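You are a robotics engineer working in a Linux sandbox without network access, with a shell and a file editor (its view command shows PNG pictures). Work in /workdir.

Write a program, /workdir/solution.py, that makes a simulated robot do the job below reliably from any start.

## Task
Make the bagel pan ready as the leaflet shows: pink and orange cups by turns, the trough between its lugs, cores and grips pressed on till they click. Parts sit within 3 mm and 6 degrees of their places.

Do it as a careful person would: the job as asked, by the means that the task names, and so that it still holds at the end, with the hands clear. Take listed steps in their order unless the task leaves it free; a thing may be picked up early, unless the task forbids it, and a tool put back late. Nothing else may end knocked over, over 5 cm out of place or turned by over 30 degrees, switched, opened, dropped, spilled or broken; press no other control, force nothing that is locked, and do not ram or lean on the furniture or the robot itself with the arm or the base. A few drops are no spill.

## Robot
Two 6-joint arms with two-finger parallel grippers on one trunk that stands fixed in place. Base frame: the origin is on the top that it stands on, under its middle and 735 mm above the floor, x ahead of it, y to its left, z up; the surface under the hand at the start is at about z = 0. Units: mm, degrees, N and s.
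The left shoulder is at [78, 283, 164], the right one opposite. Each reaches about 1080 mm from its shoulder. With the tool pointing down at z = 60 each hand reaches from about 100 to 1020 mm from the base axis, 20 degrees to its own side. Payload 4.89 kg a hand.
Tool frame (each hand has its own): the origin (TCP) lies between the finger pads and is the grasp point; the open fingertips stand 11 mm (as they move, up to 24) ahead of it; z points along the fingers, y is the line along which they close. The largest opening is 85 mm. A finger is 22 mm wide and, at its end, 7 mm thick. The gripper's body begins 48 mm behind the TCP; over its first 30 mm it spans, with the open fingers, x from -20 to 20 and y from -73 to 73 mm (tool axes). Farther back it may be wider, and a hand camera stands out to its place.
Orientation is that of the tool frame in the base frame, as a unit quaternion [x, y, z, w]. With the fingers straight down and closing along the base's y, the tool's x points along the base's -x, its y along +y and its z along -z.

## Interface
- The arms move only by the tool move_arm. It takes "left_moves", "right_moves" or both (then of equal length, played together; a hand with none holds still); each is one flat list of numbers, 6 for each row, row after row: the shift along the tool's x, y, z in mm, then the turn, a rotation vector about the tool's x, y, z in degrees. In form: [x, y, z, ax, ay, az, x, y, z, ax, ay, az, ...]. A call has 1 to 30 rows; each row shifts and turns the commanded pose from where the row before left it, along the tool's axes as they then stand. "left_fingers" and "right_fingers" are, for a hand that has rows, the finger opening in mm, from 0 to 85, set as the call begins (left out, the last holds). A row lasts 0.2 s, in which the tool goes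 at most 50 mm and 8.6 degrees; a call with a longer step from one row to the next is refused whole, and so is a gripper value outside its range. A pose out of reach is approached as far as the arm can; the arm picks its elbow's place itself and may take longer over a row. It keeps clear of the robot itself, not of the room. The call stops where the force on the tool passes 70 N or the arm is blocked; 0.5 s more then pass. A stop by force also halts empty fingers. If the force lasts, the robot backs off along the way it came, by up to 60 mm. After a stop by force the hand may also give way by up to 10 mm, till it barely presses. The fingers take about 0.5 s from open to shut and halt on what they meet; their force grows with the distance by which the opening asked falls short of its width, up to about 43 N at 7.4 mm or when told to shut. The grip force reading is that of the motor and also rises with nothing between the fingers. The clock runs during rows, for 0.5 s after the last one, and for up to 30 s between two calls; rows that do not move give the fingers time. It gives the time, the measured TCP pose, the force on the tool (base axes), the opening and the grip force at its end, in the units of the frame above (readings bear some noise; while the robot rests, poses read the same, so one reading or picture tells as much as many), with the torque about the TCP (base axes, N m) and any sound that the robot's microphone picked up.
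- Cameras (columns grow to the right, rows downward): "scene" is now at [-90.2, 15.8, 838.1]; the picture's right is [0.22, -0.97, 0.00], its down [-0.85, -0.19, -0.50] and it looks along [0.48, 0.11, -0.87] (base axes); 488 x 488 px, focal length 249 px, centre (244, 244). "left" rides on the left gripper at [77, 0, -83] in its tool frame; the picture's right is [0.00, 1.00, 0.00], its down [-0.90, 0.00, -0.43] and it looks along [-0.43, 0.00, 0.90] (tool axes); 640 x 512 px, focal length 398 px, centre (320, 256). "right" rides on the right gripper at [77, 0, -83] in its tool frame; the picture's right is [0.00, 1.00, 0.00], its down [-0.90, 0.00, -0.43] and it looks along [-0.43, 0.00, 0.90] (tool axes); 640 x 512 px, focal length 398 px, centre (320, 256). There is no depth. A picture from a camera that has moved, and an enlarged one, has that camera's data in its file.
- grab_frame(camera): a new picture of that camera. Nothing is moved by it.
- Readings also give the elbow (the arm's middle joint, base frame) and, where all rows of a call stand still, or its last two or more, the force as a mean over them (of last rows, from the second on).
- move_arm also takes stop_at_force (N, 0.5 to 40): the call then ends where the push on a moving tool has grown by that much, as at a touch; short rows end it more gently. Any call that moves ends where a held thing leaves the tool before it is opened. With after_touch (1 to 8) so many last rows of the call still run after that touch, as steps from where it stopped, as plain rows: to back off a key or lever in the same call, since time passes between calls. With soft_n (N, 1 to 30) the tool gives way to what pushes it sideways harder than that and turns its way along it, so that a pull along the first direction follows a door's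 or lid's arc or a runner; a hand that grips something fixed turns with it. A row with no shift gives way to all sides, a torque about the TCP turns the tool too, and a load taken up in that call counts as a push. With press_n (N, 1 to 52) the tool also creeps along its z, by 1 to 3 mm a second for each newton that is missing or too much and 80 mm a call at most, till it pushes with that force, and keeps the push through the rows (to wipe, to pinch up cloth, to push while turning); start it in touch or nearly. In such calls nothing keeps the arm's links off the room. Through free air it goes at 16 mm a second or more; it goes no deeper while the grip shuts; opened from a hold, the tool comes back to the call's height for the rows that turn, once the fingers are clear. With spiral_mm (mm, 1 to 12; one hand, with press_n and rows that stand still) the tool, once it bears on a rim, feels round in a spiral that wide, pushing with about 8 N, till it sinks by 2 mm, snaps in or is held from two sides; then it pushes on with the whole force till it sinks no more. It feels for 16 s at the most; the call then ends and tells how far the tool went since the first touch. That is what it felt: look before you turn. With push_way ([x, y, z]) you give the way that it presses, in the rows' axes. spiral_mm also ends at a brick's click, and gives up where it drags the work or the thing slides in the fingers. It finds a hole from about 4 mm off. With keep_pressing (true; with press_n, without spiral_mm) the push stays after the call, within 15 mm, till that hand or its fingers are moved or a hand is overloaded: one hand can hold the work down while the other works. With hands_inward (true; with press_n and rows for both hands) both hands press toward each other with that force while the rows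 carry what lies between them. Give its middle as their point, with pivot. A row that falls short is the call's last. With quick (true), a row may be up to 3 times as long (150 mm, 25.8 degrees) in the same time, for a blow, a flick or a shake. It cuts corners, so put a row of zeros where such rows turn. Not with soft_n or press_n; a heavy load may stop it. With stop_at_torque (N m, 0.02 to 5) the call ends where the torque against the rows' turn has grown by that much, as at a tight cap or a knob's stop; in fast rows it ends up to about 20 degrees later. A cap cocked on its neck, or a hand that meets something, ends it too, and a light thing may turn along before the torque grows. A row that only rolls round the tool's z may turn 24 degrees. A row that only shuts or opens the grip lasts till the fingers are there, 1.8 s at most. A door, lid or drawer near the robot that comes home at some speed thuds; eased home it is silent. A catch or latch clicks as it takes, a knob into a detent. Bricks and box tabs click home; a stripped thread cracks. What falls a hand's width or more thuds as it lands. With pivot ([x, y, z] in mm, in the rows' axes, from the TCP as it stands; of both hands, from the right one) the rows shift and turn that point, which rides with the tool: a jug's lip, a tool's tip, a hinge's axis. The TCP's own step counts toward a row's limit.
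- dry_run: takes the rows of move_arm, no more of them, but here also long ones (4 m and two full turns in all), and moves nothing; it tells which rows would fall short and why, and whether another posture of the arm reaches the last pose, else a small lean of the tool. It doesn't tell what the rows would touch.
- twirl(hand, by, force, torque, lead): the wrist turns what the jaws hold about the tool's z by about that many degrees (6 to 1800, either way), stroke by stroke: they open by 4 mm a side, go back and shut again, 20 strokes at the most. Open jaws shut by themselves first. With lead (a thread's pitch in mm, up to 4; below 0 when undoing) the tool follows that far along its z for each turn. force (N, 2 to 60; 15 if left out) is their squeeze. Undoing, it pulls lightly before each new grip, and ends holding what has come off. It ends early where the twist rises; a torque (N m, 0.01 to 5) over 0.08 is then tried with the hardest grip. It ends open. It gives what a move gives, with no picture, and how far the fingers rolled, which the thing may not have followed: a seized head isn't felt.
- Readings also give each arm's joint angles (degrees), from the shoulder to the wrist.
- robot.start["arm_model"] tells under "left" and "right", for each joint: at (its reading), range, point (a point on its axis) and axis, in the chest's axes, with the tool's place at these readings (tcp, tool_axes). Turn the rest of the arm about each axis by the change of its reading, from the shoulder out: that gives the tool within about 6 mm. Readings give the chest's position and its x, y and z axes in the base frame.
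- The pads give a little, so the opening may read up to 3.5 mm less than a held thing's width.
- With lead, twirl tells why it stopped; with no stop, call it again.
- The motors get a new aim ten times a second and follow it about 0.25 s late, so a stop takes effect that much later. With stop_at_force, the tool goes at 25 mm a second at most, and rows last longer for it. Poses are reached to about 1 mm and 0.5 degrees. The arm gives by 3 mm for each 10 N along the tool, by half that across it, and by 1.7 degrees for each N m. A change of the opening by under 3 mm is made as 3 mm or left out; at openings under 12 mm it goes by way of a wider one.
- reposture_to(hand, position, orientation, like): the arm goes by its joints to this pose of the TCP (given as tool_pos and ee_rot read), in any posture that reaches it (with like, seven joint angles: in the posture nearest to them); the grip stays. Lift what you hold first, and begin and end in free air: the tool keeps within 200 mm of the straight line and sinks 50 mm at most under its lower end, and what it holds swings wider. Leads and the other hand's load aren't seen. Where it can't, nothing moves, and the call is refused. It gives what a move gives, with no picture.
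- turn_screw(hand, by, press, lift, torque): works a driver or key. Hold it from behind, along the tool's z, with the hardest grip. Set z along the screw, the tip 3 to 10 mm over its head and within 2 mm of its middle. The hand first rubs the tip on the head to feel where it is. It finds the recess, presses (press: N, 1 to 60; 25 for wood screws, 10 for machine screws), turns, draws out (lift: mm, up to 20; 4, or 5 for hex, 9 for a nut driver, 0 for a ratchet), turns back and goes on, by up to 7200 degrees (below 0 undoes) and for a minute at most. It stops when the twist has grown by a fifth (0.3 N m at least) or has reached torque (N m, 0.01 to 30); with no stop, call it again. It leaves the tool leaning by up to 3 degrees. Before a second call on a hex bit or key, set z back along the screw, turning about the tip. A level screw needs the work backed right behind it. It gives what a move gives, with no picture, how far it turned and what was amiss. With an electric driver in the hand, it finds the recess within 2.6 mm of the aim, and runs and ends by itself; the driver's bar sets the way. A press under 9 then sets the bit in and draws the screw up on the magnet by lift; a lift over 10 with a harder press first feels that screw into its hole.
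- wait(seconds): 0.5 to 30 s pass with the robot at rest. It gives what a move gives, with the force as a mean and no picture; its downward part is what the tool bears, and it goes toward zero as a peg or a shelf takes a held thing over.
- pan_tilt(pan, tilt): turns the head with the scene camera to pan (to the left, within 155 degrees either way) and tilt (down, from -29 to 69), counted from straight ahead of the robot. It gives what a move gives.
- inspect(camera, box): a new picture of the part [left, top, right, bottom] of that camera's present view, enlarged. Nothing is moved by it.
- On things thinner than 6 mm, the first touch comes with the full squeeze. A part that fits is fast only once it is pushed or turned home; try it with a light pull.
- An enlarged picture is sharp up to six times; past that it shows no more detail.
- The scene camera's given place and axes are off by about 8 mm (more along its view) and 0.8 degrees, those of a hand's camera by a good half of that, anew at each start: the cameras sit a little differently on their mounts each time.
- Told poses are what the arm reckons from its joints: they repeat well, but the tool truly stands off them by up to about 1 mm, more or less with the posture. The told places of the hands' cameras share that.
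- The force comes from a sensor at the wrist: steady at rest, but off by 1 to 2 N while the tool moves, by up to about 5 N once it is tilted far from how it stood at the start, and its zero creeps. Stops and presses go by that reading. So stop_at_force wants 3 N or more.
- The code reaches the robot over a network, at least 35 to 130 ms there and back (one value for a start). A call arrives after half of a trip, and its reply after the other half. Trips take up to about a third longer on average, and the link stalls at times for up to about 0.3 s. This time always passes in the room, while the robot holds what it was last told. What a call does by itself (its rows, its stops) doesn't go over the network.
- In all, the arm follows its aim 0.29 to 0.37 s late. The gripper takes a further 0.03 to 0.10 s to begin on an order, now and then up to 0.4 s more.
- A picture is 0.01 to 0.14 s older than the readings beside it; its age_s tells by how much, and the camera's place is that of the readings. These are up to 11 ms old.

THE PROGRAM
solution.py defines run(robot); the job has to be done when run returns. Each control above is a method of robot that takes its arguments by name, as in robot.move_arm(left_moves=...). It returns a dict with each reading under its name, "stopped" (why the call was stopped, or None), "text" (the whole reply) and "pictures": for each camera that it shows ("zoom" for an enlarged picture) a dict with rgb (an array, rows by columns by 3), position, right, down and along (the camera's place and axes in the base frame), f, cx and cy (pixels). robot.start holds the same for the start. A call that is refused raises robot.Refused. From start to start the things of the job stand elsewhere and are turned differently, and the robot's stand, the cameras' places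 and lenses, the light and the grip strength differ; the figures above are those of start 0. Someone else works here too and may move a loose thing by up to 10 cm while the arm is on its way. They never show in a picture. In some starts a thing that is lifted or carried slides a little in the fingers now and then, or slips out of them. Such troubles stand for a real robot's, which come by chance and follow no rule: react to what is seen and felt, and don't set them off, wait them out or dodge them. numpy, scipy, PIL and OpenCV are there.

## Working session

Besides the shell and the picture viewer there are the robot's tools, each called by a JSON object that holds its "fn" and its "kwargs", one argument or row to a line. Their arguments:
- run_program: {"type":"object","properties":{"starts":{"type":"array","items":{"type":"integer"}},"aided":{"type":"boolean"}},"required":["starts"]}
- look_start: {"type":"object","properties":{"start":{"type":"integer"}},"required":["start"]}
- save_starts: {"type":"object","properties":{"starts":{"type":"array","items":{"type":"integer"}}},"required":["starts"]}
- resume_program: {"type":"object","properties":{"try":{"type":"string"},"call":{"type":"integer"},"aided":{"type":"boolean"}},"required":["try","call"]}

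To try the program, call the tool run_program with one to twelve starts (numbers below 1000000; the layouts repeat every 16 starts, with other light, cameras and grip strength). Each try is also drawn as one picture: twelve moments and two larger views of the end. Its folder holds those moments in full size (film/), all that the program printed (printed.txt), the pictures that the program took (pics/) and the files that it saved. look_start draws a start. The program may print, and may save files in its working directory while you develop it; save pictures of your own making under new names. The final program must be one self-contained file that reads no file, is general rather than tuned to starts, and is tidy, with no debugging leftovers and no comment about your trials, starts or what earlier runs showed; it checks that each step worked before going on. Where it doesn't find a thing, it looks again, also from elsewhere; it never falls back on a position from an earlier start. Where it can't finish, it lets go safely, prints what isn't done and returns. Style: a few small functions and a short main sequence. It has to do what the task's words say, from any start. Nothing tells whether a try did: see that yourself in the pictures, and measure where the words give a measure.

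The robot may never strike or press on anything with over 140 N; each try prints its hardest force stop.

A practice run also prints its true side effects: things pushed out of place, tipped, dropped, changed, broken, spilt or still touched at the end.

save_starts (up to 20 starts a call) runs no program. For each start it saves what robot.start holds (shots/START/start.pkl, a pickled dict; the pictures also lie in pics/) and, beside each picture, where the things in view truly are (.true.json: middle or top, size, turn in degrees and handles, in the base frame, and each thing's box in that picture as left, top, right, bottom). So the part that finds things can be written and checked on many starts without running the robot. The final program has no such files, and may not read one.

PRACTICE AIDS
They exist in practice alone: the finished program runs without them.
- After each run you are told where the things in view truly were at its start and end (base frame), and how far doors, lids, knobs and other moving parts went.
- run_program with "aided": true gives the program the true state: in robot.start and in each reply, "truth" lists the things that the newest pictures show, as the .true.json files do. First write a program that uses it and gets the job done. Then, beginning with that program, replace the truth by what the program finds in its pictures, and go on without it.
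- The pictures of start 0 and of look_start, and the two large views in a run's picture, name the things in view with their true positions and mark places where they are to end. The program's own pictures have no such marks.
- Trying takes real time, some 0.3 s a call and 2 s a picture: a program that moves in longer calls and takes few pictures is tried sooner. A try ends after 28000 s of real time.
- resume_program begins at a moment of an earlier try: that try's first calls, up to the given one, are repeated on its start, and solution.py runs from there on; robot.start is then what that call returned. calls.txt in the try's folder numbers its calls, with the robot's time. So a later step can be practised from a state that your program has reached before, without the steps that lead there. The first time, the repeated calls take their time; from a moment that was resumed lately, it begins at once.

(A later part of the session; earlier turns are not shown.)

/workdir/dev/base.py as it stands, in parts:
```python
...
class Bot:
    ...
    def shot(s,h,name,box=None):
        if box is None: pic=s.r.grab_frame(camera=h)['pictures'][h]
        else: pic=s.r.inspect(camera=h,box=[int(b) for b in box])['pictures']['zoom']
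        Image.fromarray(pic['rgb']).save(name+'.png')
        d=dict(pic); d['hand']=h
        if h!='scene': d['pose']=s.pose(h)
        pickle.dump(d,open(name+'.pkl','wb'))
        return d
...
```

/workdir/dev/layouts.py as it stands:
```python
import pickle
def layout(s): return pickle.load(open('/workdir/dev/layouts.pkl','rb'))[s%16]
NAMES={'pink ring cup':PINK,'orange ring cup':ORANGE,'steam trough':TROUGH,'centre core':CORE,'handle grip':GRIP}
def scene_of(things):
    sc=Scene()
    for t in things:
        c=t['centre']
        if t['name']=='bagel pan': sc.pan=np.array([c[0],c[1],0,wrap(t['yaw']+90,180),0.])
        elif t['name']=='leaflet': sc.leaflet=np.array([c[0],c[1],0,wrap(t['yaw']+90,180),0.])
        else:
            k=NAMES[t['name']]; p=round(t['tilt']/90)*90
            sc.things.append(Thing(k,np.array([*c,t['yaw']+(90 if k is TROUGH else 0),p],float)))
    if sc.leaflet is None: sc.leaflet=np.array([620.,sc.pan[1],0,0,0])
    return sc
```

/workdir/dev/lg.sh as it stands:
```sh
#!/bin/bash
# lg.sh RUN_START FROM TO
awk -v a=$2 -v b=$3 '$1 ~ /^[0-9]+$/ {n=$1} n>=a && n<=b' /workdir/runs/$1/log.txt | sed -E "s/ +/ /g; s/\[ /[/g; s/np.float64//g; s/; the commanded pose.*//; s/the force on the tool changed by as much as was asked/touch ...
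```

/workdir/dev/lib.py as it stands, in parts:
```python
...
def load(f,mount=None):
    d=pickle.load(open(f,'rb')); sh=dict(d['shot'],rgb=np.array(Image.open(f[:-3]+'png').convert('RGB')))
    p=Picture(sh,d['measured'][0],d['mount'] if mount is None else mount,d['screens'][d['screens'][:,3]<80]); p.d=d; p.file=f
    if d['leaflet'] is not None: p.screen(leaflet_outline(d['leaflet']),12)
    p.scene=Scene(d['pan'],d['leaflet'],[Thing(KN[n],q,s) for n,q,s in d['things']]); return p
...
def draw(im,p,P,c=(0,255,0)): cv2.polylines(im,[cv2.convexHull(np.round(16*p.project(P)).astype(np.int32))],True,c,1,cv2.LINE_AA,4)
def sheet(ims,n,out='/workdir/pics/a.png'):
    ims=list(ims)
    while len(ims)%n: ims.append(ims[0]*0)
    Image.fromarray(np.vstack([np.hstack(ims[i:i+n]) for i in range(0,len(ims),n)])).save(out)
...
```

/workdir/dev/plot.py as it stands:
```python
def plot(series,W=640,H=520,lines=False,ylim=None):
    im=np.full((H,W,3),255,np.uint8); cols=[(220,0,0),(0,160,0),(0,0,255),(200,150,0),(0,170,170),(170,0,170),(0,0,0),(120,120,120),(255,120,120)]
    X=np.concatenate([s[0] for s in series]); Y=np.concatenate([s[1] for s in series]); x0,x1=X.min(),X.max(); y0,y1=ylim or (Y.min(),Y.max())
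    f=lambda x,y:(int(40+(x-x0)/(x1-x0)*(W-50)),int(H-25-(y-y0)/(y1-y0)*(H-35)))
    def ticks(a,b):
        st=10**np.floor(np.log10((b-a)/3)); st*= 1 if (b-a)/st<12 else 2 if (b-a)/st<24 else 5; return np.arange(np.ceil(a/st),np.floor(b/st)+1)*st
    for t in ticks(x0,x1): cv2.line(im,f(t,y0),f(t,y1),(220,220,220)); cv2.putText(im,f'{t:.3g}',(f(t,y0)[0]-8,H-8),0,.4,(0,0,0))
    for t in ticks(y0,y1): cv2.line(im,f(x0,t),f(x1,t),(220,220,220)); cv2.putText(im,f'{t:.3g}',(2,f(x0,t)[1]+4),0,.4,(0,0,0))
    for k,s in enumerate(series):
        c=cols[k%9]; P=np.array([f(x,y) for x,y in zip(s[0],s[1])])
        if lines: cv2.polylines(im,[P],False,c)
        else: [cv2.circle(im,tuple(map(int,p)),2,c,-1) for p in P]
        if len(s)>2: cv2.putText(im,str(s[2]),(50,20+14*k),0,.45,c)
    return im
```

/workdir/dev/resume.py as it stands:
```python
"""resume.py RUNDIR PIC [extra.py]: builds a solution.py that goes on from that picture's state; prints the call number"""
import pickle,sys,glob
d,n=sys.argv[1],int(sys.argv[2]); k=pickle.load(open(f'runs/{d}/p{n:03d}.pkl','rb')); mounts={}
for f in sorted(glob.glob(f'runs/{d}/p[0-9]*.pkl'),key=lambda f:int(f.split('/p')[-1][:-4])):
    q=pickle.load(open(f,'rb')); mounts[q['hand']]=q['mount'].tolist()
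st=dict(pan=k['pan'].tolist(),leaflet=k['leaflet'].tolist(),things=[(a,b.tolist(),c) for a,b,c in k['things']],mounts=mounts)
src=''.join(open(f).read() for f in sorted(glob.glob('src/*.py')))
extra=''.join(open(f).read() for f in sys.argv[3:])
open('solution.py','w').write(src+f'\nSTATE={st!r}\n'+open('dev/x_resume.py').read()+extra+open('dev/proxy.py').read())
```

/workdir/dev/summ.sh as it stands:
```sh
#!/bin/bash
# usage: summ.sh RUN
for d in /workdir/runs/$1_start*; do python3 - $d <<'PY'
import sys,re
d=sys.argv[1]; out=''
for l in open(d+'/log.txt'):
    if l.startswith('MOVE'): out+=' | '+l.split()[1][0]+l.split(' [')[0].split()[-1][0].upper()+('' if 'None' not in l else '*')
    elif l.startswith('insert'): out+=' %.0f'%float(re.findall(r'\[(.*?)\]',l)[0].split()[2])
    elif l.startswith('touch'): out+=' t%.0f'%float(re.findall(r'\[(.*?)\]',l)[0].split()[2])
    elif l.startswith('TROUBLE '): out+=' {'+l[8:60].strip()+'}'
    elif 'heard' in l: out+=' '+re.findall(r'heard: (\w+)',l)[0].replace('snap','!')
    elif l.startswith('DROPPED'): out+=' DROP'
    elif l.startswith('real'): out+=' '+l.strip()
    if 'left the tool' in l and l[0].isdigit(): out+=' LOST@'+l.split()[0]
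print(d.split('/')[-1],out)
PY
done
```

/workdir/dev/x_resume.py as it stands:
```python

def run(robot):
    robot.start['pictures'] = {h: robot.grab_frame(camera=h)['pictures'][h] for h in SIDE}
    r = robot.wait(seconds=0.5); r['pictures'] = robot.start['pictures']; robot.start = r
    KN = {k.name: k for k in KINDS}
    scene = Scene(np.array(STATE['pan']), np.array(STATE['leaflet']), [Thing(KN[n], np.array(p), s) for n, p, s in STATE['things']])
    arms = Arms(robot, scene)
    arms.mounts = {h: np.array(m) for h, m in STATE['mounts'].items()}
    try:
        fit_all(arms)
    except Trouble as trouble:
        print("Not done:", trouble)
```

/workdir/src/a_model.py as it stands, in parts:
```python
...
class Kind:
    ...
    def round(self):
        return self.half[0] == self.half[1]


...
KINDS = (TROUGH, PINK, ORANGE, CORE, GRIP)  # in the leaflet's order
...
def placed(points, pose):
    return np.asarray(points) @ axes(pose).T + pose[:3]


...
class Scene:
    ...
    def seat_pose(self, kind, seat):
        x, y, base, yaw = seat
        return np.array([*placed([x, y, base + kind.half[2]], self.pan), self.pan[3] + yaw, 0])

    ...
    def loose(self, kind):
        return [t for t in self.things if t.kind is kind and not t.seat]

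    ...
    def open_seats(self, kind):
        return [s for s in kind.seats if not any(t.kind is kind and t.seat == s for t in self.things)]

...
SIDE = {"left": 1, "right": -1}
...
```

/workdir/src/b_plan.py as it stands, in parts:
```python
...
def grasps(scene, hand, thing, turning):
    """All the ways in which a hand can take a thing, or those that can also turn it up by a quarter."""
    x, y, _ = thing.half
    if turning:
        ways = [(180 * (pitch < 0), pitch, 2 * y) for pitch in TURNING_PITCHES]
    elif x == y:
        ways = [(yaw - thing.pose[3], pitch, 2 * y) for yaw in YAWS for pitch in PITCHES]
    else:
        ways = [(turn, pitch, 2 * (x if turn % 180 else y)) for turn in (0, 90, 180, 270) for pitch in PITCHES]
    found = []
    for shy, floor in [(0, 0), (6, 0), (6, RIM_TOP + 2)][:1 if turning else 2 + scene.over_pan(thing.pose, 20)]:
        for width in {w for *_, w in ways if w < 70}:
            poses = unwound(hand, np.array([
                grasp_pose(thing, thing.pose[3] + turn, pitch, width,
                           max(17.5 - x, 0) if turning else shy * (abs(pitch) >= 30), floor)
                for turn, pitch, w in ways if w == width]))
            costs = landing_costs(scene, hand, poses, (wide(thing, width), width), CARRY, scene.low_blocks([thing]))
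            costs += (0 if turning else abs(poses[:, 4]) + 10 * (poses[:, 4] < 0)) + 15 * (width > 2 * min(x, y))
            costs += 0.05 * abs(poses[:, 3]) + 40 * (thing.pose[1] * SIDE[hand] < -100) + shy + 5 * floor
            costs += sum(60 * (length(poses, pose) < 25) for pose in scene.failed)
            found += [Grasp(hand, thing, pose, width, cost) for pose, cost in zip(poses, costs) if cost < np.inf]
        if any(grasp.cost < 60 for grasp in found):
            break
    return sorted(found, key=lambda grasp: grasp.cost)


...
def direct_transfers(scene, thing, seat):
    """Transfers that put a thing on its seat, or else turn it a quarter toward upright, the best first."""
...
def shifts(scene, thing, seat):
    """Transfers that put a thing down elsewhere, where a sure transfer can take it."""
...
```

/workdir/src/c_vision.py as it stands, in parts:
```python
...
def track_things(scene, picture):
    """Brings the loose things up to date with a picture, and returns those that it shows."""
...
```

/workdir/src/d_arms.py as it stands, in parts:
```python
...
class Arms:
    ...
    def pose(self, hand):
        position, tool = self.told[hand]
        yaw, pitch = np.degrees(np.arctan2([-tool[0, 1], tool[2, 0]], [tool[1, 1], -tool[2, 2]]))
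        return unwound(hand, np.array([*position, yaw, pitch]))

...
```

```bash
cd /workdir && dev/lg.sh 029_start72 0 40 230 | grep -v "^seated"; cat /tmp/mc.txt | cut -c1-250
```

```text
THINGS [('grip', array([461.46, -181.61, 13. , 76.63, 0. ])), ('grip', array([522.15, -264.04, 9. , -9.56, 90. ])), ('trough', array([341.18, 10.82, 16. , -0.54, 0. ])), ('pink cup', array([401.18, 10.25, 16. , -0.54, 0. ])), ('pi
5 t490.2 left n15 {f: 85.0} [369.0, 370.8, 299.2] F [-0.1, 0.2, -0.2] w 85.2 0.1
7 t492.0 right n5 {f: 85.0} [505.7, -399.9, 229.0] F [-0.2, -0.4, 1.3] w 85.2 0.0
8 look right [505.69 -399.97 229.36 0.01 24.99] handle grip [523.0, -263.0, 9.0] yaw 170.0 tilt 90 rel [-108.46 137.32 191.89]
10 t496.1 right n14 {f: 85.0} [58.7, -156.5, 229.2] F [0.8, 0.0, 0.6] w 85.2 0.1
11 look right [59.32 -156.77 229.42 75.03 25.01] centre core [245.0, -107.0, 18.0] yaw -144.0 tilt 120 rel [-176.12 -167.38 150.76]
13 t499.6 right n12 {f: 85.0} [295.9, -250.1, 230.2] F [-0.2, -0.4, 0.7] w 85.2 0.0
14 look right [295.75 -250.03 229.72 -0.01 24.95] centre core [245.0, -107.0, 18.0] yaw -144.0 tilt 120 rel [-42.94 142.66 214.24]
TROUBLE no core is where a hand can take it
16 t502.8 right n9 {f: 85.0} [411.5, 11.3, 179.8] F [0.0, -1.2, 0.6] w 85.2 0.1
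17 look right [411.04 10.96 179.88 0.01 25.02] centre core [401.0, 10.0, 26.0] yaw -81.0 tilt 0 rel [-55.66 -1. 143.76]
refind [340.88 11. 0. -0.51 0. ] True
20 t509.7 right n26 {f: 30.0} [230.3, -109.1, 94.4] F [0.3, 0.2, 1.1] w 30.0 0.1
MOVE core right [243.82 -108.07 13.5 5.3 90. ] [230.31 -109.33 40.4 185.3 30. ] -> [295. -250. 9.5 -45. 90. ] [285.41 -240.41 36.4 135. 30. ] None 188
21 look right [230.31 -109.26 94.4 185.25 30.06] centre core [245.0, -107.0, 18.0] yaw -144.0 tilt 120 rel [-25.6 -0.72 73.49]
TROUBLE the core has to be taken another way
23 t516.1 right n26 {f: 85.0} [411.1, 10.6, 179.7] F [0.2, -0.7, 0.3] w 85.2 0.1
24 look right [410.71 10.88 179.85 -0.03 25.05] centre core [401.0, 10.0, 26.0] yaw -81.0 tilt 0 rel [-56.26 -0.25 143.39]
refind [340.78 10.77 0. -0.51 0. ] True
TROUBLE no core is where a hand can take it
26 t518.0 right n2 {f: 85.0} [409.9, 10.5, 179.6] F [0.0, -0.5, 0.4] w 85.2 0.0
27 look right [410.28 10.69 179.82 0.01 25.05] centre core [401.0, 10.0, 26.0] yaw -81.0 tilt 0 rel [-57.3 -0.2 142.79]
refind [340.66 10.83 0. -0.48 0. ] True
30 t525.0 right n26 {f: 30.0} [229.7, -109.3, 94.4] F [0.0, 0.4, 1.1] w 30.0 0.0
MOVE core right [243.48 -108.18 13.5 5.17 90. ] [229.96 -109.4 40.4 185.17 30. ] -> [295. -250. 9.5 -45. 90. ] [285.41 -240.41 36.4 135. 30. ] None 188
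31 look right [229.88 -109.37 94.4 185.22 30.01] centre core [245.0, -107.0, 18.0] yaw -144.0 tilt 120 rel [-24.88 -0.88 73.87]
TROUBLE the core has to be taken another way
33 t531.5 right n26 {f: 85.0} [410.5, 11.2, 179.7] F [0.1, -0.8, 0.3] w 84.8 0.1
34 look right [410.37 10.94 179.85 -0.05 25.02] centre core [401.0, 10.0, 26.0] yaw -81.0 tilt 0 rel [-56.52 -1.76 143.24]
refind [340.56 10.87 0. -0.55 0. ] True
TROUBLE no core is where a hand can take it
36 t533.4 right n2 {f: 85.0} [410.5, 11.1, 179.7] F [0.2, -0.5, 0.4] w 84.8 0.1
37 look right [410.31 10.94 179.85 -0.01 25.02] centre core [401.0, 10.0, 26.0] yaw -81.0 tilt 0 rel [-56.52 -1.71 143.24]
refind [340.62 10.83 0. -0.53 0. ] True
40 t540.4 right n26 {f: 30.0} [229.8, -110.1, 94.2] F [0.2, 0.3, 1.0] w 29.6 0.0
MOVE core right [243.27 -108.24 13.5 5.07 90. ] [229.76 -109.44 40.4 185.07 30. ] -> [295. -250. 9.5 -45. 90. ] [285.41 -240.41 36.4 135. 30. ] None 187
0 0 ok pink cup [241.51 405.39  12.   -66.21   0.  ]  tR pL pL pL oL oL oL cL cR cR cR cR cR* cR gR gR 5s
0 1 ok core [ 240.07 -154.99   17.    -48.34    0.  ]  tR pL pL pL oL oL oL cL cR cR cR cR cR* cR gR gR 5s
0 2 ok pink cup [418.71 358.44  12.   -83.55   0.  ]  tR pL pL pL oL oL oL cL cR cR cR cR cR* cR gR gR 5s
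0 3 ok pan [248.5   72.87   0.    -0.72   0.  ]  tR pL pL pL oL oL oL cL cR cR cR cR cR* cR gR gR 4s
0 4 ok core [ 190.23 -185.83   17.    -39.43    0.  ]  tR pL pL pL oL oL oL cL cR cR cR cR cR* cR gR gR 4s
0 5 ok pink cup [398.9  347.59  12.   -98.49   0.  ]  tR pL pL pL oL oL oL cL cR cR cR cR cR* cR gR gR 5s
0 6 ok orange cup [491.41 371.58  12.   -81.54   0.  ]  tR pL pL pL oL oL oL cL cR cR cR cR cR* cR gR gR 5s
0 7 ok pan [296.67  93.23   0.   -26.36   0.  ]  tR pL pL pL oL oL oL cL cR cR cR cR cR* cR gR gR 5s
0 8 ok orange cup [321.14 510.02  12.    73.63   0.  ]  tR pL pL pL oL oL oL cL cR cR cR cR cR* cR gR gR 5s
0 9 ok grip [ 644.06 -236.62   13.    -77.38    0.  ]  tR pL pL pL oL oL oL cL cR cR cR cR cR* cR gR gL 5s
0 10 ok pink cup [426.29 520.68  12.   -78.66   0.  ]  tR pL pL pL oL oL oL cL cR cR cR cR cR* cR gR gR 5s
0 11 ok pan [289.   120.18   0.     7.09   0.  ]  tR pL pL pL oL oL oL cL cR cR cR cR cR* cR gR gR 4s
1 0 ok orange cup [ 170.16  264.63   12.   -105.74    0.  ]  tR pL pL pL oL oL oL cR cR cR cR cR* cR cR* cR gR gRS gR* gR 5s
1 1 ok core [ 337.53 -372.82   10.    -23.74   90.  ]  tR pL pL pL oL oL oL cR cR cR cR cR* cR cR* cR gR gRS gR* gR 5s
1 2 ok core [ 239.66 -280.71   17.    -76.14    0.  ]  tR pL pL pL oL oL oL cR cR cR cR cR* cR cR* cR gR gRS gR* gR 5s
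1 3 ok pan [358.68 -36.56   0.    -4.01   0.  ]  tR pL pL pL oL oL oL cR cR cR cR cR* cR cR* cR gR gRS gR* gR 5s
1 4 ok orange cup [ 588.22  237.28   12.   -193.47    0.  ]  tR pL pL pL oL oL oL cR cR cR cR cR* cR cR* cR gR gRS gR* gR 6s
1 5 ok core [ 362.49 -337.89   17.   -111.27    0.  ]  tR pL pL pL oL oL oL cR cR cR cR cR* cR cR* cR gR gRS gR* gR 5s
1 6 ok orange cup [ 506.82  268.27   12.   -183.13    0.  ]  tR pL pL pL oL oL oL cR cR cR cR cR* cR cR* cR gR gRS gR* gR 5s
1 7 ok pan [340.38 -61.17   0.     4.09   0.  ]  tR pL pL pL oL oL oL cR cR cR cR cR* cR cR* cR gR gRS gR* gR 5s
1 8 ok grip [ 589.17 -434.99    9.     51.93   90.  ]  tR pL pL pL oL oL oL cR cR cR cR cR* cR cR* cR gR gRS gR* gR 5s
1 9 ok core [ 259.22 -294.93   17.   -118.01    0.  ]  tR pL pL pL oL oL oL cR cR cR cR cR* cR cR* cR gR gRS gR* gR 5s
1 10 ok orange cup [315.27 166.82  12.   -61.94   0.  ]  tR pL pL pL oL oL oL cR cR cR cR cR* cR cR* cR gR gRS gR* gR 5s
1 11 ok pan [307.22 -53.96   0.     4.86   0.  ]  tR pL pL pL oL oL oL cR cR cR cR cR* cR cR* cR gR gRS gR* gR 5s
2 0 ok grip [ 431.01 -133.24    9.    188.69   90.  ]  tR pL pL pL oL oL oL cR cR cR cR cR cR* cR gR gR* gRS gL 5s
2 1 ok pink cup [197.1  286.15  12.   -84.49   0.  ]  tR pL pL pL oL oL oL cR cR cR cR cR cR* cR gR gR* gRS gL 5s
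2 2 ok pink cup [403.28 409.1   12.   -97.48   0.  ]  tR pL pL pL oL oL oL cR cR cR cR cR cR* cR gR gR* gRS gL 5s
2 3 ok pan [272.15  -4.38   0.   -68.92   0.  ]  tR pL pL pL oL oL oL cR cR cR cR cR cR* cR gR gR* gR 5s
2 4 ok core [ 181.98 -150.64   17.    -95.02    0.  ]  tR pL pL pL oL oL oL cR cR cR cR cR cR* cR gR gR* gRS gL 5s
2 5 ok core [ 337.79 -235.33   17.    -96.71    0.  ]  tR pL pL pL oL oL oL cR cR cR cR cR cR* cR gR gR* gRS gL 5s
2 6 ok orange cup [ 574.05  264.33   12.   -129.49    0.  ]  tR pL pL pL oL oL oL cR cR cR cR cR cR* cR gR gR* gRS gL 5s
2 7 ok pan [213.1  -10.11   0.   -96.59   0.  ]  tR pL pL pL oL oL oL cR cR cR cR cR cR* cR gR gR* gRS gL 7s
2 8 ok pink cup [185.84 181.53  12.   -75.95   0.  ]  tR pL pL pL oL oL oL cR cR cR cR cR cR* cR gR gR* gRS gL 5s
2 9 ok orange cup [291.97 212.31  12.   -64.85   0.  ]  tR pL pL pL oL oL oL cR cR cR cR cR cR* cR gR gR* gRS gL 5s
2 10 ok pink cup [ 387.44  430.8    12.   -100.68    0.  ]  tR pL pL pL oL oL oL cR cR cR cR cR cR* cR gR gR* gRS gL 5s
2 11 BAD pan [208.7   -8.47   0.   -84.85   0.  ]  tR pL pL pL oL oL oL cR cR cR cR cR cR* cR gR gR* FAIL grip [array([ 395., -200.,   13.,  105.,    0.])] (0, -146.5, 22, 90) pan [208.7   -8.47   0.   -84.85   0.  ] leaflet [588.   0.   0.   0.   0.
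3 0 ok core [ 119.47 -208.59   17.   -106.73    0.  ]  tR pL pL pL oL oL oL cR cR cR* cR cR* cR cRS cR* cR cRS cR* cR gR gR 6s
3 1 ok core [ 133.84 -293.62   17.   -103.93    0.  ]  tR pL pL pL oL oL oL cR cR cR* cR cR* cR cRS cR* cR cRS cR* cR gR gR 6s
3 2 ok grip [ 228.39 -188.89   13.    -98.9     0.  ]  tR pL pL pL oL oL oL cR cR cR* cR cR* cR cRS cR* cR cRS cR* cR gR gR 6s
3 3 ok pan [189.43  15.49   0.    28.37   0.  ]  tR pL pL pL oL oL oL cR cR cR* cR cR* cR cRS cR* cR cRS cR* cR gR gL 6s
3 4 ok core [  64.78 -125.34   10.    192.59   90.  ]  tR pL pL pL oL oL oL cR cR cR* cR cR* cR cRS cR* cR cRS cR* cR gR gR 6s
3 5 ok core [ 193.38 -336.88   17.    -82.44    0.  ]  tR pL pL pL oL oL oL cR cR cR* cR cR* cR cRS cR* cR cRS cR* cR gR gR 6s
3 6 ok core [ 138.43 -231.08   17.    -92.17    0.  ]  tR pL pL pL oL oL oL cR cR cR* cR cR* cR cRS cR* cR cRS cR* cR gR gR 6s
3 7 ok pan [179.56  10.91   0.    22.12   0.  ]  tR pL pL pL oL oL oL cR cR cR* cR cR* cR cRS cR* cR cRS cR* cR gR gL 7s
3 8 ok core [  80.4  -110.04   10.     70.35   90.  ]  tR pL pL pL oL oL oL cR cR cR* cR cR* cR cRS cR* cR cRS cR* cR gR gR 6s
3 9 ok orange cup [361.63 431.    12.   -85.45   0.  ]  tR pL pL pL oL oL oL cR cR cR* cR cR* cR cRS cR* cR cRS cR* cR gR gR 6s
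3 10 BAD grip [ 526.53 -244.8    13.    -30.65    0.  ]  tR pL pL pL oL oL oL cR cR cR* cR cR* cR cRS cR* cR cRS cR* cR gR FAIL grip [array([ 526.53, -244.8 ,   13.  ,  -30.65,    0.  ])] (0, 146.5, 22, 90) pan [238.   3.   0.   2.   0.] leaflet [469
3 11 ok pan [153.02  28.08   0.     3.73   0.  ]  tR pL pL pL oL oL oL cR cR cR* cR cR* cR cRS cR* cR cRS cR* cR gR gL 8s
4 0 ok core [ 527.76 -211.81   17.   -107.59    0.  ]  tR pL pL pL oL oL oL cR cR cR cR cR cRS cR* cR gR gR 5s
4 1 ok pink cup [ 223.23  276.34   12.   -110.05    0.  ]  tR pL pL pL oL oL oL cR cR cR cR cR cRS cR* cR gR gR 5s
4 2 ok orange cup [244.45 420.24  12.   -83.57   0.  ]  tR pL pL pL oL oL oL cR cR cR cR cR cRS cR* cR gR gR 5s
4 3 ok pan [258.71  41.37   0.     8.72   0.  ]  tR pL pL pL oL oL oL cR cR cR cR cR cRS cL* cR gR gR 5s
4 4 ok core [ 261.57 -295.27   17.   -107.29    0.  ]  tR pL pL pL oL oL oL cR cR cR cR cR cRS cR* cR gR gR 5s
4 5 ok pink cup [367.17 479.79  12.   -81.62   0.  ]  tR pL pL pL oL oL oL cR cR cR cR cR cRS cR* cR gR gR 4s
4 6 ok core [ 257.48 -267.83   17.   -120.62    0.  ]  tR pL pL pL oL oL oL cR cR cR cR cR cRS cR* cR gR gR 4s
4 7 ok pan [236.3   54.03   0.    24.59   0.  ]  tR pL pL pL oL oL oL cR cR cR cR cR cL* cR gR gL 4s
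4 8 ok orange cup [ 221.01  483.68   12.   -116.33    0.  ]  tR pL pL pL oL oL oL cR cR cR cR cR cRS cR* cR gR gR 5s
4 9 ok pink cup [ 355.56  424.02   12.   -117.27    0.  ]  tR pL pL pL oL oL oL cR cR cR cR cR cRS cR* cR gR gR 5s
4 10 ok grip [ 588.07 -212.3    13.   -127.19    0.  ]  tR pL pL pL oL oL oL cR cR cR cR cR cRS cR* cR gR gR 5s
4 11 ok pan [274.87  48.32   0.    15.6    0.  ]  tR pL pL pL oL oL oL cR cR cR cR cR cRS cR* cR gR gR 4s
5 0 ok pink cup [333.16 330.7   12.   -53.77   0.  ]  tR pL pL pL oL oL oL cR cR cR cR cR cR* cR gR gR 4s
5 1 ok grip [ 416.85 -292.49   13.    -73.      0.  ]  tR pL pL pL oL oL oL cR cR cR cR cR cR* cR gR gR 3s
5 2 ok pink cup [344.72 353.9   12.   -79.93   0.  ]  tR pL pL pL oL oL oL cR cR cR cR cR cR* cR gR gR 3s
5 3 ok pan [322.62 -32.54   0.    26.02   0.  ]  tR pL pL pL oL oL oL cR cR cR cR cR cR* cR gR gR 3s
5 4 ok orange cup [ 298.56  192.44   12.   -121.6     0.  ]  tR pL pL pL oL oL oL cR cR cR cR cR cR* cR gR gR 3s
5 5 ok pink cup [226.18 197.06  12.   -37.87   0.  ]  tR pL pL pL oL oL oL cR cR cR cR cR cR* cR gR gR 3s
5 6 ok trough [ 341.73 -423.65   12.     14.08    0.  ]  tR pL pL pL oL oL oL cR cR cR cR cR cR* cR gR gR 4s
5 7 ok pan [307.23 -56.12   0.   -14.66   0.  ]  tR pL pL pL oL oL oL cR cR cR cR cR cR* cR gR gR 4s
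5 8 ok core [ 287.23 -214.41   17.    -62.29    0.  ]  tR pL pL pL oL oL oL cR cR cR cR cR cR* cR gR gR 3s
5 9 ok core [ 241.94 -320.56   17.    -69.54    0.  ]  tR pL pL pL oL oL oL cR cR cR cR cR cR* cR gR gR 3s
5 10 ok pink cup [107.94 148.71  12.   -48.48   0.  ]  tR pL pL pL oL oL oL cR cR cR cR cR cR* cR gR gR 4s
5 11 ok pan [320.69 -46.3    0.   -12.35   0.  ]  tR pL pL pL oL oL oL cR cR cR cR cR cR* cR gR gR 4s
6 0 ok trough [ 421.06 -110.73   12.     39.13    0.  ]  tR pL pL pL oL oL oL cR cR cR cR cL* cL cR* cR gR gR 4s
6 1 ok core [ 364.97 -265.69   17.   -119.71    0.  ]  tR pL pL pL oL oL oL cR cR cR cR cL* cL cR* cR gR gR 4s
6 2 ok core [ 258.93 -202.66   10.     98.7    90.  ]  tR pL pL pL oL oL oL cR cR cR cR cL* cL cR* cR gR gR 4s
6 3 ok pan [327.    81.6    0.    18.57   0.  ]  tR pL pL pL oL oL oL cR cR cR cR cL* cL cR* cR gR gR 4s
6 4 ok trough [ 422.34 -106.78   12.     10.78    0.  ]  tR pL pL pL oL oL oL cR cR cR cR cL* cL cR* cR gR gR 4s
6 5 ok orange cup [261.44 446.92  12.   173.3    0.  ]  tR pL pL pL oL oL oL cR cR cR cR cL* cL cR* cR gR gR 4s
6 6 ok core [ 325.13 -149.26   17.    -75.23    0.  ]  tR pL pL pL oL oL oL cR cR cR cR cL* cL cR* cR gR gR 4s
6 7 ok pan [384.78 129.37   0.    -8.57   0.  ]  tR pL pL pL oL oL oL cR cR cR cR cL* cL cR* cR gR gR 4s
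6 8 ok core [329.77 -76.57  17.   -69.54   0.  ]  tR pL pL pL oL oL oL cR cR cR cR cL* cL cR* cR gR gR 4s
6 9 ok core [ 331.09 -219.26   17.    -81.93    0.  ]  tR pL pL pL oL oL oL cR cR cR cR cL* cL cR* cR gR gR 4s
6 10 ok orange cup [227.57 348.55  12.   182.09   0.  ]  tR pL pL pL oL oL oL cR cR cR cR cL* cL cR* cR gR gR 4s
6 11 ok pan [330.57  96.99   0.    21.21   0.  ]  tR pL pL pL oL oL oL cR cR cR cR cL* cL cR* cR gR gR 4s
7 0 ok orange cup [153.05 248.96  12.   -68.48   0.  ]  tR pL pL pL oL oL oL cR cR cR cR cR* cR cR* cR gR gRS gR* gR 5s
7 1 ok core [ 345.19 -323.13   10.     62.27   90.  ]  tR pL pL pL oL oL oL cR cR cR cR cR* cR cR* cR gR gRS gR* gR 5s
7 2 ok core [ 242.26 -181.87   17.    -63.35    0.  ]  tR pL pL pL oL oL oL cR cR cR cR cR* cR cR* cR gR gRS gR* gR 5s
7 3 ok pan [350.76  56.58   0.    13.25   0.  ]  tR pL pL pL oL oL oL cR cR cR cR cR* cR cR* cR gR gRS gR* gR 5s
7 4 ok core [172.26  28.43  17.   -29.18   0.  ]  tR pL pL pL oL oL oL cL cR cR cR cR* cR cR* cR gR gRS gR* gR 5s
7 5 ok core [ 324.89 -324.48   10.    -14.14   90.  ]  tR pL pL pL oL oL oL cR cR cR cR cR* cR cR* cR gR gRS gR* gR 5s
7 6 ok grip [ 613.36 -191.29    9.    -38.56   90.  ]  tR pL pL pL oL oL oL cR cR cR cR cR* cR cR* cR gR gRS gR* gR 5s
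7 7 ok pan [364.45  59.58   0.     7.85   0.  ]  tR pL pL pL oL oL oL cR cR cR cR cR* cR cR* cR gR gRS gR* gR 5s
7 8 ok core [ 224.8  -101.37   17.    -74.05    0.  ]  tR pL pL pL oL oL oL cR cR cR cR cR* cR cR* cR gR gRS gR* gR 5s
7 9 ok core [ 294.83 -254.87   17.    -64.95    0.  ]  tR pL pL pL oL oL oL cR cR cR cR cR* cR cR* cR gR gRS gR* gR 5s
7 10 ok core [200.03   1.93  17.   -40.92   0.  ]  tR pL pL pL oL oL oL cL cR cR cR cR* cR cR* cR gR gRS gR* gR 5s
7 11 ok pan [361.7   41.89   0.     4.6    0.  ]  tR pL pL pL oL oL oL cR cR cR cR cR* cR cR* cR gR gRS gR* gR 5s
8 0 ok pink cup [364.2  354.51  12.   -88.13   0.  ]  tR pL pL pL oL oL oL cR cR cR cR cR cRS cR* cR gR gR* gR 5s
8 1 ok orange cup [305.72 248.4   12.   -80.53   0.  ]  tR pL pL pL oL oL oL cR cR cR cR cR cRS cR* cR gR gR* gR 5s
8 2 ok pink cup [465.68 260.25  12.   -69.36   0.  ]  tR pL pL pL oL oL oL cR cR cR cR cR cRS cR* cR gR gR* gR 5s
8 3 ok pan [307.64  35.06   0.     3.5    0.  ]  tR pL pL pL oL oL oL cR cR cR cR cR cR* cR gR gR* gR 4s
8 4 ok orange cup [336.49 269.71  12.   -96.28   0.  ]  tR pL pL pL oL oL oL cR cR cR cR cR cRS cR* cR gR gR* gR 5s
8 5 ok core [ 219.06 -436.38   17.    -73.06    0.  ]  tR pL pL pL oL oL oL cR cR cR cR cR cRS cR* cR gR gR* gR 5s
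8 6 ok core [ 215.96 -133.29   17.    -64.16    0.  ]  tR pL pL pL oL oL oL cR cR cR cR cR cRS cR* cR gR gR* gR 5s
8 7 ok pan [381.09   3.47   0.    17.98   0.  ]  tR pL pL pL oL oL oL cR cR cR cR cR cR* cR gR gR* gR 4s
8 8 ok core [ 347.01 -340.79   17.    -70.39    0.  ]  tR pL pL pL oL oL oL cR cR cR cR cR cRS cR* cR gR gR* gR 5s
8 9 ok orange cup [ 303.13  348.39   12.   -101.67    0.  ]  tR pL pL pL oL oL oL cR cR cR cR cR cRS cR* cR gR gR* gR 5s
8 10 ok core [ 253.27 -310.91   17.    -78.69    0.  ]  tR pL pL pL oL oL oL cR cR cR cR cR cRS cR* cR gR gR* gR 5s
8 11 ok pan [310.09  25.92   0.   -28.16   0.  ]  tR pL pL pL oL oL oL cR cR cR cR cR cR* cR gR gR* gR 4s
9 0 ok core [ 209.45  -90.27   17.   -115.58    0.  ]  tR pL pL pL oL oL oL cR cR cR cR cR* cR cR* cR gR gRS gR* gR 5s
9 1 ok trough [ 414.16 -277.43   12.    -25.01    0.  ]  tR pL pL pL oL oL oL cR cR cR cR cR* cR cR* cR gR gRS gR* gR 5s
9 2 ok pink cup [230.23 380.39  12.   -90.37   0.  ]  tR pL pL pL oL oL oL cR cR cR cR cR* cR cR* cR gR gRS gR* gR 5s
9 3 ok pan [213.62  79.87   0.    12.24   0.  ]  tR pL pL pL oL oL oL cR cR cR cR cR* cR cR* cR gR gRS gR* gL 5s
9 4 ok core [ 279.62 -130.85   17.   -103.68    0.  ]  tR pL pL pL oL oL oL cR cR cR cR cR* cR cR* cR gR gRS gR* gR 5s
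9 5 ok core [ 107.71 -199.23   17.    -57.48    0.  ]  tR pL pL pL oL oL oL cR cR cR cR cR* cR cR* cR gR gRS gR* gR 5s
9 6 ok orange cup [299.62 378.66  12.   -90.82   0.  ]  tR pL pL pL oL oL oL cR cR cR cR cR* cR cR* cR gR gRS gR* gR 5s
9 7 ok pan [312.21  87.79   0.    -5.94   0.  ]  tR pL pL pL oL oL oL cR cR cR cR cR* cR cR* cR gR gRS gR* gR 5s
9 8 ok core [  76.78 -177.12   17.    -77.52    0.  ]  tR pL pL pL oL oL oL cR cR cR cR cR* cR cR* cR gR gRS gR* gR 5s
9 9 ok core [ 238.09 -314.25   10.    116.31   90.  ]  tR pL pL pL oL oL oL cR cR cR cR cR* cR cR* cR gR gRS gR* gR 5s
9 10 ok core [ 191.48 -236.82   10.     91.94   90.  ]  tR pL pL pL oL oL oL cR cR cR cR cR* cR cR* cR gR gRS gR* gR 5s
9 11 ok pan [229.51 110.3    0.    22.01   0.  ]  tR pL pL pL oL oL oL cR cR cR cR cR* cR cR* cL gR gRS gL* gL 6s
10 0 ok core [ 137.29 -167.48   17.    -67.54    0.  ]  tR pL pL pL oL oL oL cR cR cR cR cR cR* cR gR gR 4s
10 1 ok orange cup [ 495.95  455.59   12.   -105.29    0.  ]  tR pL pL pL oL oL oL cR cR cR cR cR cR* cR gR gR 4s
10 2 ok core [ 352.37 -371.92   10.    -14.66   90.  ]  tR pL pL pL oL oL oL cR cR cR cR cR cR* cR gR gR 4s
10 3 ok pan [262.54  53.45   0.    -3.21   0.  ]  tR pL pL pL oL oL oL cR cR cR cR cR cR* cR gR gR 4s
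10 4 ok orange cup [507.58 456.1   12.   -85.2    0.  ]  tR pL pL pL oL oL oL cR cR cR cR cR cR* cR gR gR 4s
10 5 ok pink cup [218.83 320.47  12.   -60.44   0.  ]  tR pL pL pL oL oL oL cR cR cR cR cR cR* cR gR gR 4s
10 6 ok core [ 338.64 -207.88   17.   -116.23    0.  ]  tR pL pL pL oL oL oL cR cR cR cR cR cR* cR gR gR 4s
10 7 ok pan [371.11  57.43   0.   -19.58   0.  ]  tR pL pL pL oL oL oL cR cR cR cR cR cR* cR gR gR 4s
10 8 ok core [ 166.75 -293.31   17.    -69.69    0.  ]  tR pL pL pL oL oL oL cR cR cR cR cR cR* cR gR gR 4s
10 9 ok grip [ 475.29 -233.96   13.   -103.78    0.  ]  tR pL pL pL oL oL oL cR cR cR cR cR cR* cR gR gR 4s
10 10 ok pink cup [430.5  385.99  12.   -75.44   0.  ]  tR pL pL pL oL oL oL cR cR cR cR cR cR* cR gR gR 4s
10 11 ok pan [282.64  38.31   0.   -15.82   0.  ]  tR pL pL pL oL oL oL cR cR cR cR cR cR* cR gR gR 4s
11 0 ok orange cup [450.54 298.23  12.   -94.89   0.  ]  tR pL pL pL oL oL oL cR cR cR cR cR* cR cRS cR* cR gR gRS gR* gR 4s
11 1 ok pink cup [392.18  71.97  12.   -78.23   0.  ]  tR pL pL pL oL oL oL cR cR cR cR cR* cR cRS cR* cR gR gRS gR* gR 4s
11 2 ok pink cup [367.24  25.39  12.   -74.4    0.  ]  tR pL pL pL oL oL oL cR cR cR cR cR* cR cRS cR* cR gR gRS gR* gR 5s
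11 3 ok pan [242.03 -34.     0.    17.81   0.  ]  tR pL pL pL oL oL oL cR cR cR cR cR* cR cRS cR* cR gR gRS gR* gR 5s
11 4 ok orange cup [255.74 373.41  12.   -38.32   0.  ]  tR pL pL pL oL oL oL cR cR cR cR cR* cR cRS cR* cR gR gRS gR* gR 4s
11 5 ok core [ 230.14 -422.32   10.     28.24   90.  ]  tR pL pL pL oL oL oL cR cR cR cR cR* cR cRS cR* cR gR gRS gR* gR 5s
11 6 ok grip [ 403.86 -313.      9.     -5.45   90.  ]  tR pL pL pL oL oL oL cR cR cR cR cR* cR cRS cR* cR gR gRS gR* gR 4s
11 7 ok pan [170.83 -35.95   0.    -7.96   0.  ]  tR pL pL pL oL oL oL cR cR cR cR cR* cR cRS cR* cR gR gRS gR* gR 5s
11 8 ok grip [ 304.57 -252.43   13.    -76.17    0.  ]  tR pL pL pL oL oL oL cR cR cR cR cR* cR cRS cR* cR gR gRS gR* gR 5s
11 9 ok core [  87.6  -291.83   17.   -141.37    0.  ]  tR pL pL pL oL oL oL cR cR cR cR cR* cR cRS cR* cR gR gRS gR* gR 5s
11 10 ok core [ 222.16 -247.15   17.    -96.77    0.  ]  tR pL pL pL oL oL oL cR cR cR cR cR* cR cRS cR* cR gR gRS gR* gR 5s
11 11 ok pan [225.96 -74.5    0.   -25.77   0.  ]  tR pL pL pL oL oL oL cR cR cR cR cR* cR cRS cR* cR gR gRS gR* gR 5s
12 0 ok pink cup [365.41 220.71  12.   -69.72   0.  ]  tR pL pL pLS pL oL oL oL cR cR cR cR cRS cR* cR cRS cR* cR gR gL 5s
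12 1 ok trough [ 282.65 -186.09   12.     19.66    0.  ]  tR pL pL pLS pL oL oL oL cR cR cR cR cRS cR* cR cRS cR* cR gR gL 5s
12 2 ok core [ 220.95 -309.06   17.   -105.71    0.  ]  tR pL pL pLS pL oL oL oL cR cR cR cR cRS cR* cR cRS cR* cR gR gL 5s
```

```bash
cd /workdir && grep -c ok /tmp/mc.txt; grep BAD /tmp/mc.txt | sed -E 's/ +/ /g; s/ [tpocg][LR][S*]?//g' | cut -c1-230; sed -i 's/(6, RIM_TOP + 2)\]/(11, RIM_TOP + 2)]/' src/b_plan.py; cat > dev/t12.py <<'EOF'
exec(open('/workdir/dev/lib.py').read())
ims=[]
for f in sys.argv[1:]:
    p=load(f); sc=p.scene; kind=next(filter(sc.open_seats,KINDS)); seen=track_things(sc,p); im=p.shot['rgb'].copy()
    seat=max(sc.open_seats(kind), key=lambda s: sc.seat_pose(kind, s)[0])
    for th in sc.loose(kind):
        print(f,' thing',th.pose,th in seen); draw(im,p,placed(kind.outline,th.pose))
        for h in SIDE:
            gs=grasps(sc,h,th,False); print('   ',h,len(gs),[(g.pose.round().tolist(),g.width,round(g.cost)) for g in gs[:3]])
        print('   direct',len(direct_transfers(sc,th,seat)),'shift',next(shifts(sc,th,seat),None) is not None)
    ims.append(im)
sheet(ims,2)
EOF
python3 dev/t12.py runs/029_start72/p014.pkl runs/029_start72/p017.pkl runs/029_start72/p021.pkl runs/029_start72/p011.pkl
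```

```text
150
2 11 BAD pan [208.7 -8.47 0. -84.85 0. ] FAIL grip [array([ 395., -200., 13., 105., 0.])] (0, -146.5, 22, 90) pan [208.7 -8.47 0. -84.85 0. ] leaflet [588. 0. 0. 0. 0.] 13s
3 10 BAD grip [ 526.53 -244.8 13. -30.65 0. ] FAIL grip [array([ 526.53, -244.8 , 13. , -30.65, 0. ])] (0, 146.5, 22, 90) pan [238. 3. 0. 2. 0.] leaflet [469. 42. 0. 0. 0.] 5s
runs/029_start72/p014.pkl  thing [ 243.99 -104.14   13.5   -22.38   90.  ] True
    left 0 []
    right 0 []
   direct 0 shift False
runs/029_start72/p017.pkl  thing [ 243.82 -108.07   13.5     5.3    90.  ] True
    left 0 []
    right 2 [([225.0, -110.0, 40.0, 185.0, 30.0], 19.0, 159), ([225.0, -110.0, 40.0, 5.0, -30.0], 19.0, 160)]
   direct 0 shift True
runs/029_start72/p021.pkl  thing [ 243.03 -106.25   13.5   -10.02   90.  ] True
    left 2 [([240.0, -124.0, 40.0, -100.0, 30.0], 34, 243), ([240.0, -124.0, 40.0, 80.0, -30.0], 34, 252)]
    right 3 [([225.0, -103.0, 40.0, 170.0, 30.0], 19.0, 152), ([225.0, -103.0, 40.0, -10.0, -30.0], 19.0, 154), ([223.0, -103.0, 40.0, 170.0, 40.0], 19.0, 177)]
   direct 0 shift True
```

View /workdir/pics/a.png

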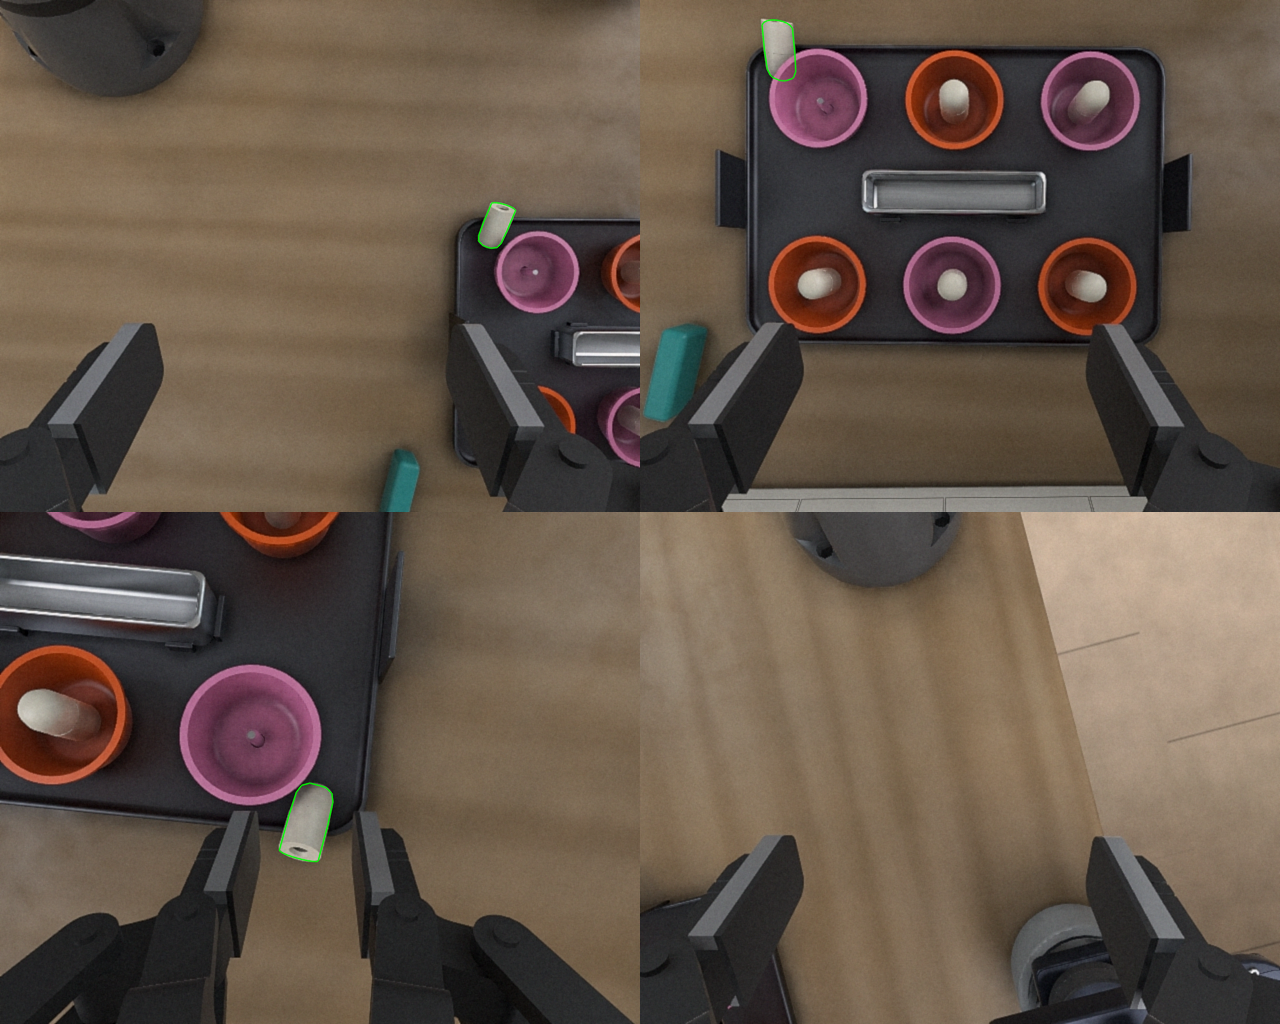

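```bash
cd /workdir && python3 dev/resume.py 028_start72 322
```

```text
(no output)
```

{"fn": "resume_program", "kwargs": {
  "try": "028_start72",
  "call": 322,
  "aided": true
}}

```text
start 72: the program ran to its end; ended at 701 s after 148 calls; force stops 0; side effects: none; picture: runs/030_start72/film.png
truly, at the start (base frame, mm): bagel pan middle [341.0, 11.0, 20.0], turned 90.0 degrees; pink ring cup middle [213.0, 252.0, 12.0], turned -69.0 degrees; orange ring cup middle [373.0, 233.0, 12.0], turned -106.0 degrees; pink ring cup middle [401.0, 325.0, 12.0], turned -92.0 degrees; orange ring cup middle [230.0, 351.0, 12.0], turned -95.0 degrees; pink ring cup middle [497.0, 188.0, 12.0], turned -91.0 degrees; orange ring cup middle [600.0, 314.0, 12.0], turned -56.0 degrees; steam trough middle [429.0, -300.0, 12.0], turned -82.0 degrees; centre core middle [188.0, -147.0, 17.0], turned -85.0 degrees; centre core middle [182.0, -250.0, 17.0], turned -76.0 degrees; centre core middle [170.0, -303.0, 17.0], turned -61.0 degrees; centre core middle [282.0, -219.0, 10.0], turned 42.0 degrees; centre core middle [345.0, -272.0, 17.0], turned -80.0 degrees; centre core middle [232.0, -342.0, 17.0], turned -86.0 degrees; handle grip middle [463.0, -181.0, 13.0], turned -103.0 degrees; handle grip middle [523.0, -263.0, 9.0], turned 170.0 degrees
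truly, at the end (base frame, mm): bagel pan middle [341.0, 11.0, 20.0], turned 90.0 degrees; pink ring cup middle [280.0, -77.0, 16.0], turned -51.0 degrees; orange ring cup middle [401.0, -78.0, 16.0], turned -118.0 degrees; pink ring cup middle [282.0, 99.0, 16.0], turned -95.0 degrees; orange ring cup middle [281.0, 11.0, 16.0], turned -68.0 degrees; pink ring cup middle [401.0, 10.0, 16.0], turned -94.0 degrees; orange ring cup middle [402.0, 98.0, 16.0], turned -58.0 degrees; steam trough middle [340.0, 11.0, 16.0], turned -90.0 degrees; centre core middle [401.0, 10.0, 26.0], turned -81.0 degrees; centre core middle [400.0, -78.0, 26.0], turned -86.0 degrees; centre core middle [281.0, 11.0, 26.0], turned -79.0 degrees; centre core middle [280.0, -77.0, 26.0], turned -133.0 degrees; centre core middle [401.0, 98.0, 26.0], turned -74.0 degrees; centre core middle [281.0, 99.0, 26.0], turned -90.0 degrees; handle grip middle [342.0, 157.0, 35.0], turned -91.0 degrees; handle grip middle [340.0, -136.0, 35.0], turned 89.0 degrees
```

```bash
cd /workdir && dev/summ.sh 030; grep -c ok /tmp/mc.txt; grep BAD /tmp/mc.txt | sed -E 's/ +/ /g; s/ [tpocg][LR][S*]?//g' | cut -c1-230
```

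```text
030_start72  {no core is where a hand can take it} | cR* | cR* | cR ! 1 | gR ! 0 | gR* | gR* | gR ! 0 real 248 cpu 12
190
2 11 BAD pan [208.7 -8.47 0. -84.85 0. ] FAIL grip [array([ 395., -200., 13., 105., 0.])] (0, -146.5, 22, 90) pan [208.7 -8.47 0. -84.85 0. ] leaflet [588. 0. 0. 0. 0.] 13s
3 10 BAD grip [ 526.53 -244.8 13. -30.65 0. ] FAIL grip [array([ 526.53, -244.8 , 13. , -30.65, 0. ])] (0, 146.5, 22, 90) pan [238. 3. 0. 2. 0.] leaflet [469. 42. 0. 0. 0.] 5s
```

View /workdir/runs/028_start66/film.png

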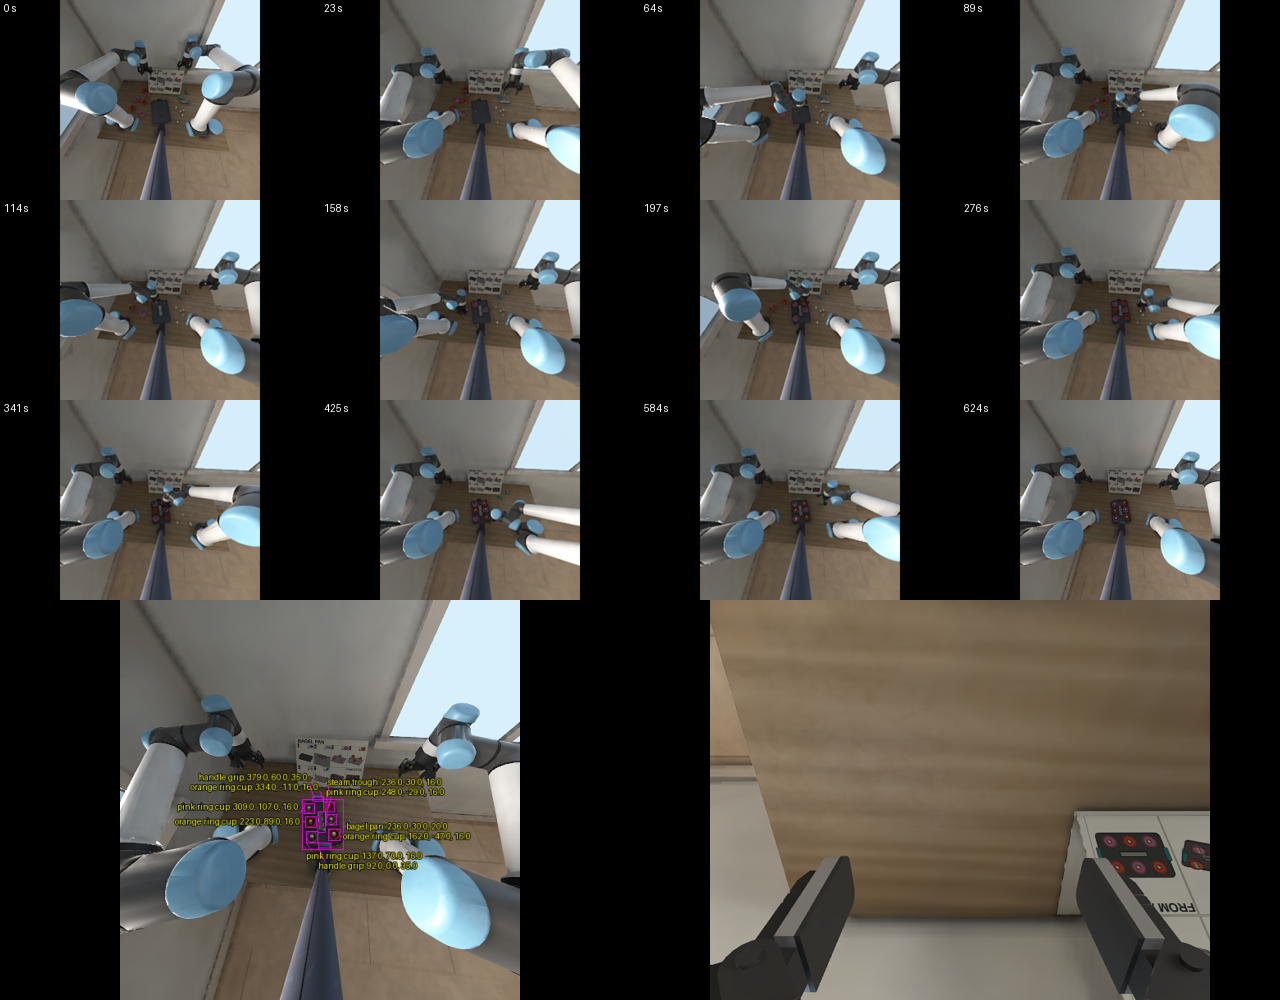

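```bash
cd /workdir && ls pics | head -50; ls; ls runs/028_start66 | grep -v "^p[0-9]"; ls runs/028_start66/film
```

```text
a.png
all_scene.png
b.png
m.png
m2.png
__pycache__
build.sh
dev
final.sh
mont.py
pics
runs
shots
show_truth.py
solution.py
src
src_bak_028
start0
calls.txt
film
film.png
log.txt
pics
printed.txt
solution.py
00_0s.png
01_23s.png
02_64s.png
03_89s.png
04_114s.png
05_158s.png
06_197s.png
07_276s.png
08_341s.png
09_425s.png
10_584s.png
11_624s.png
```

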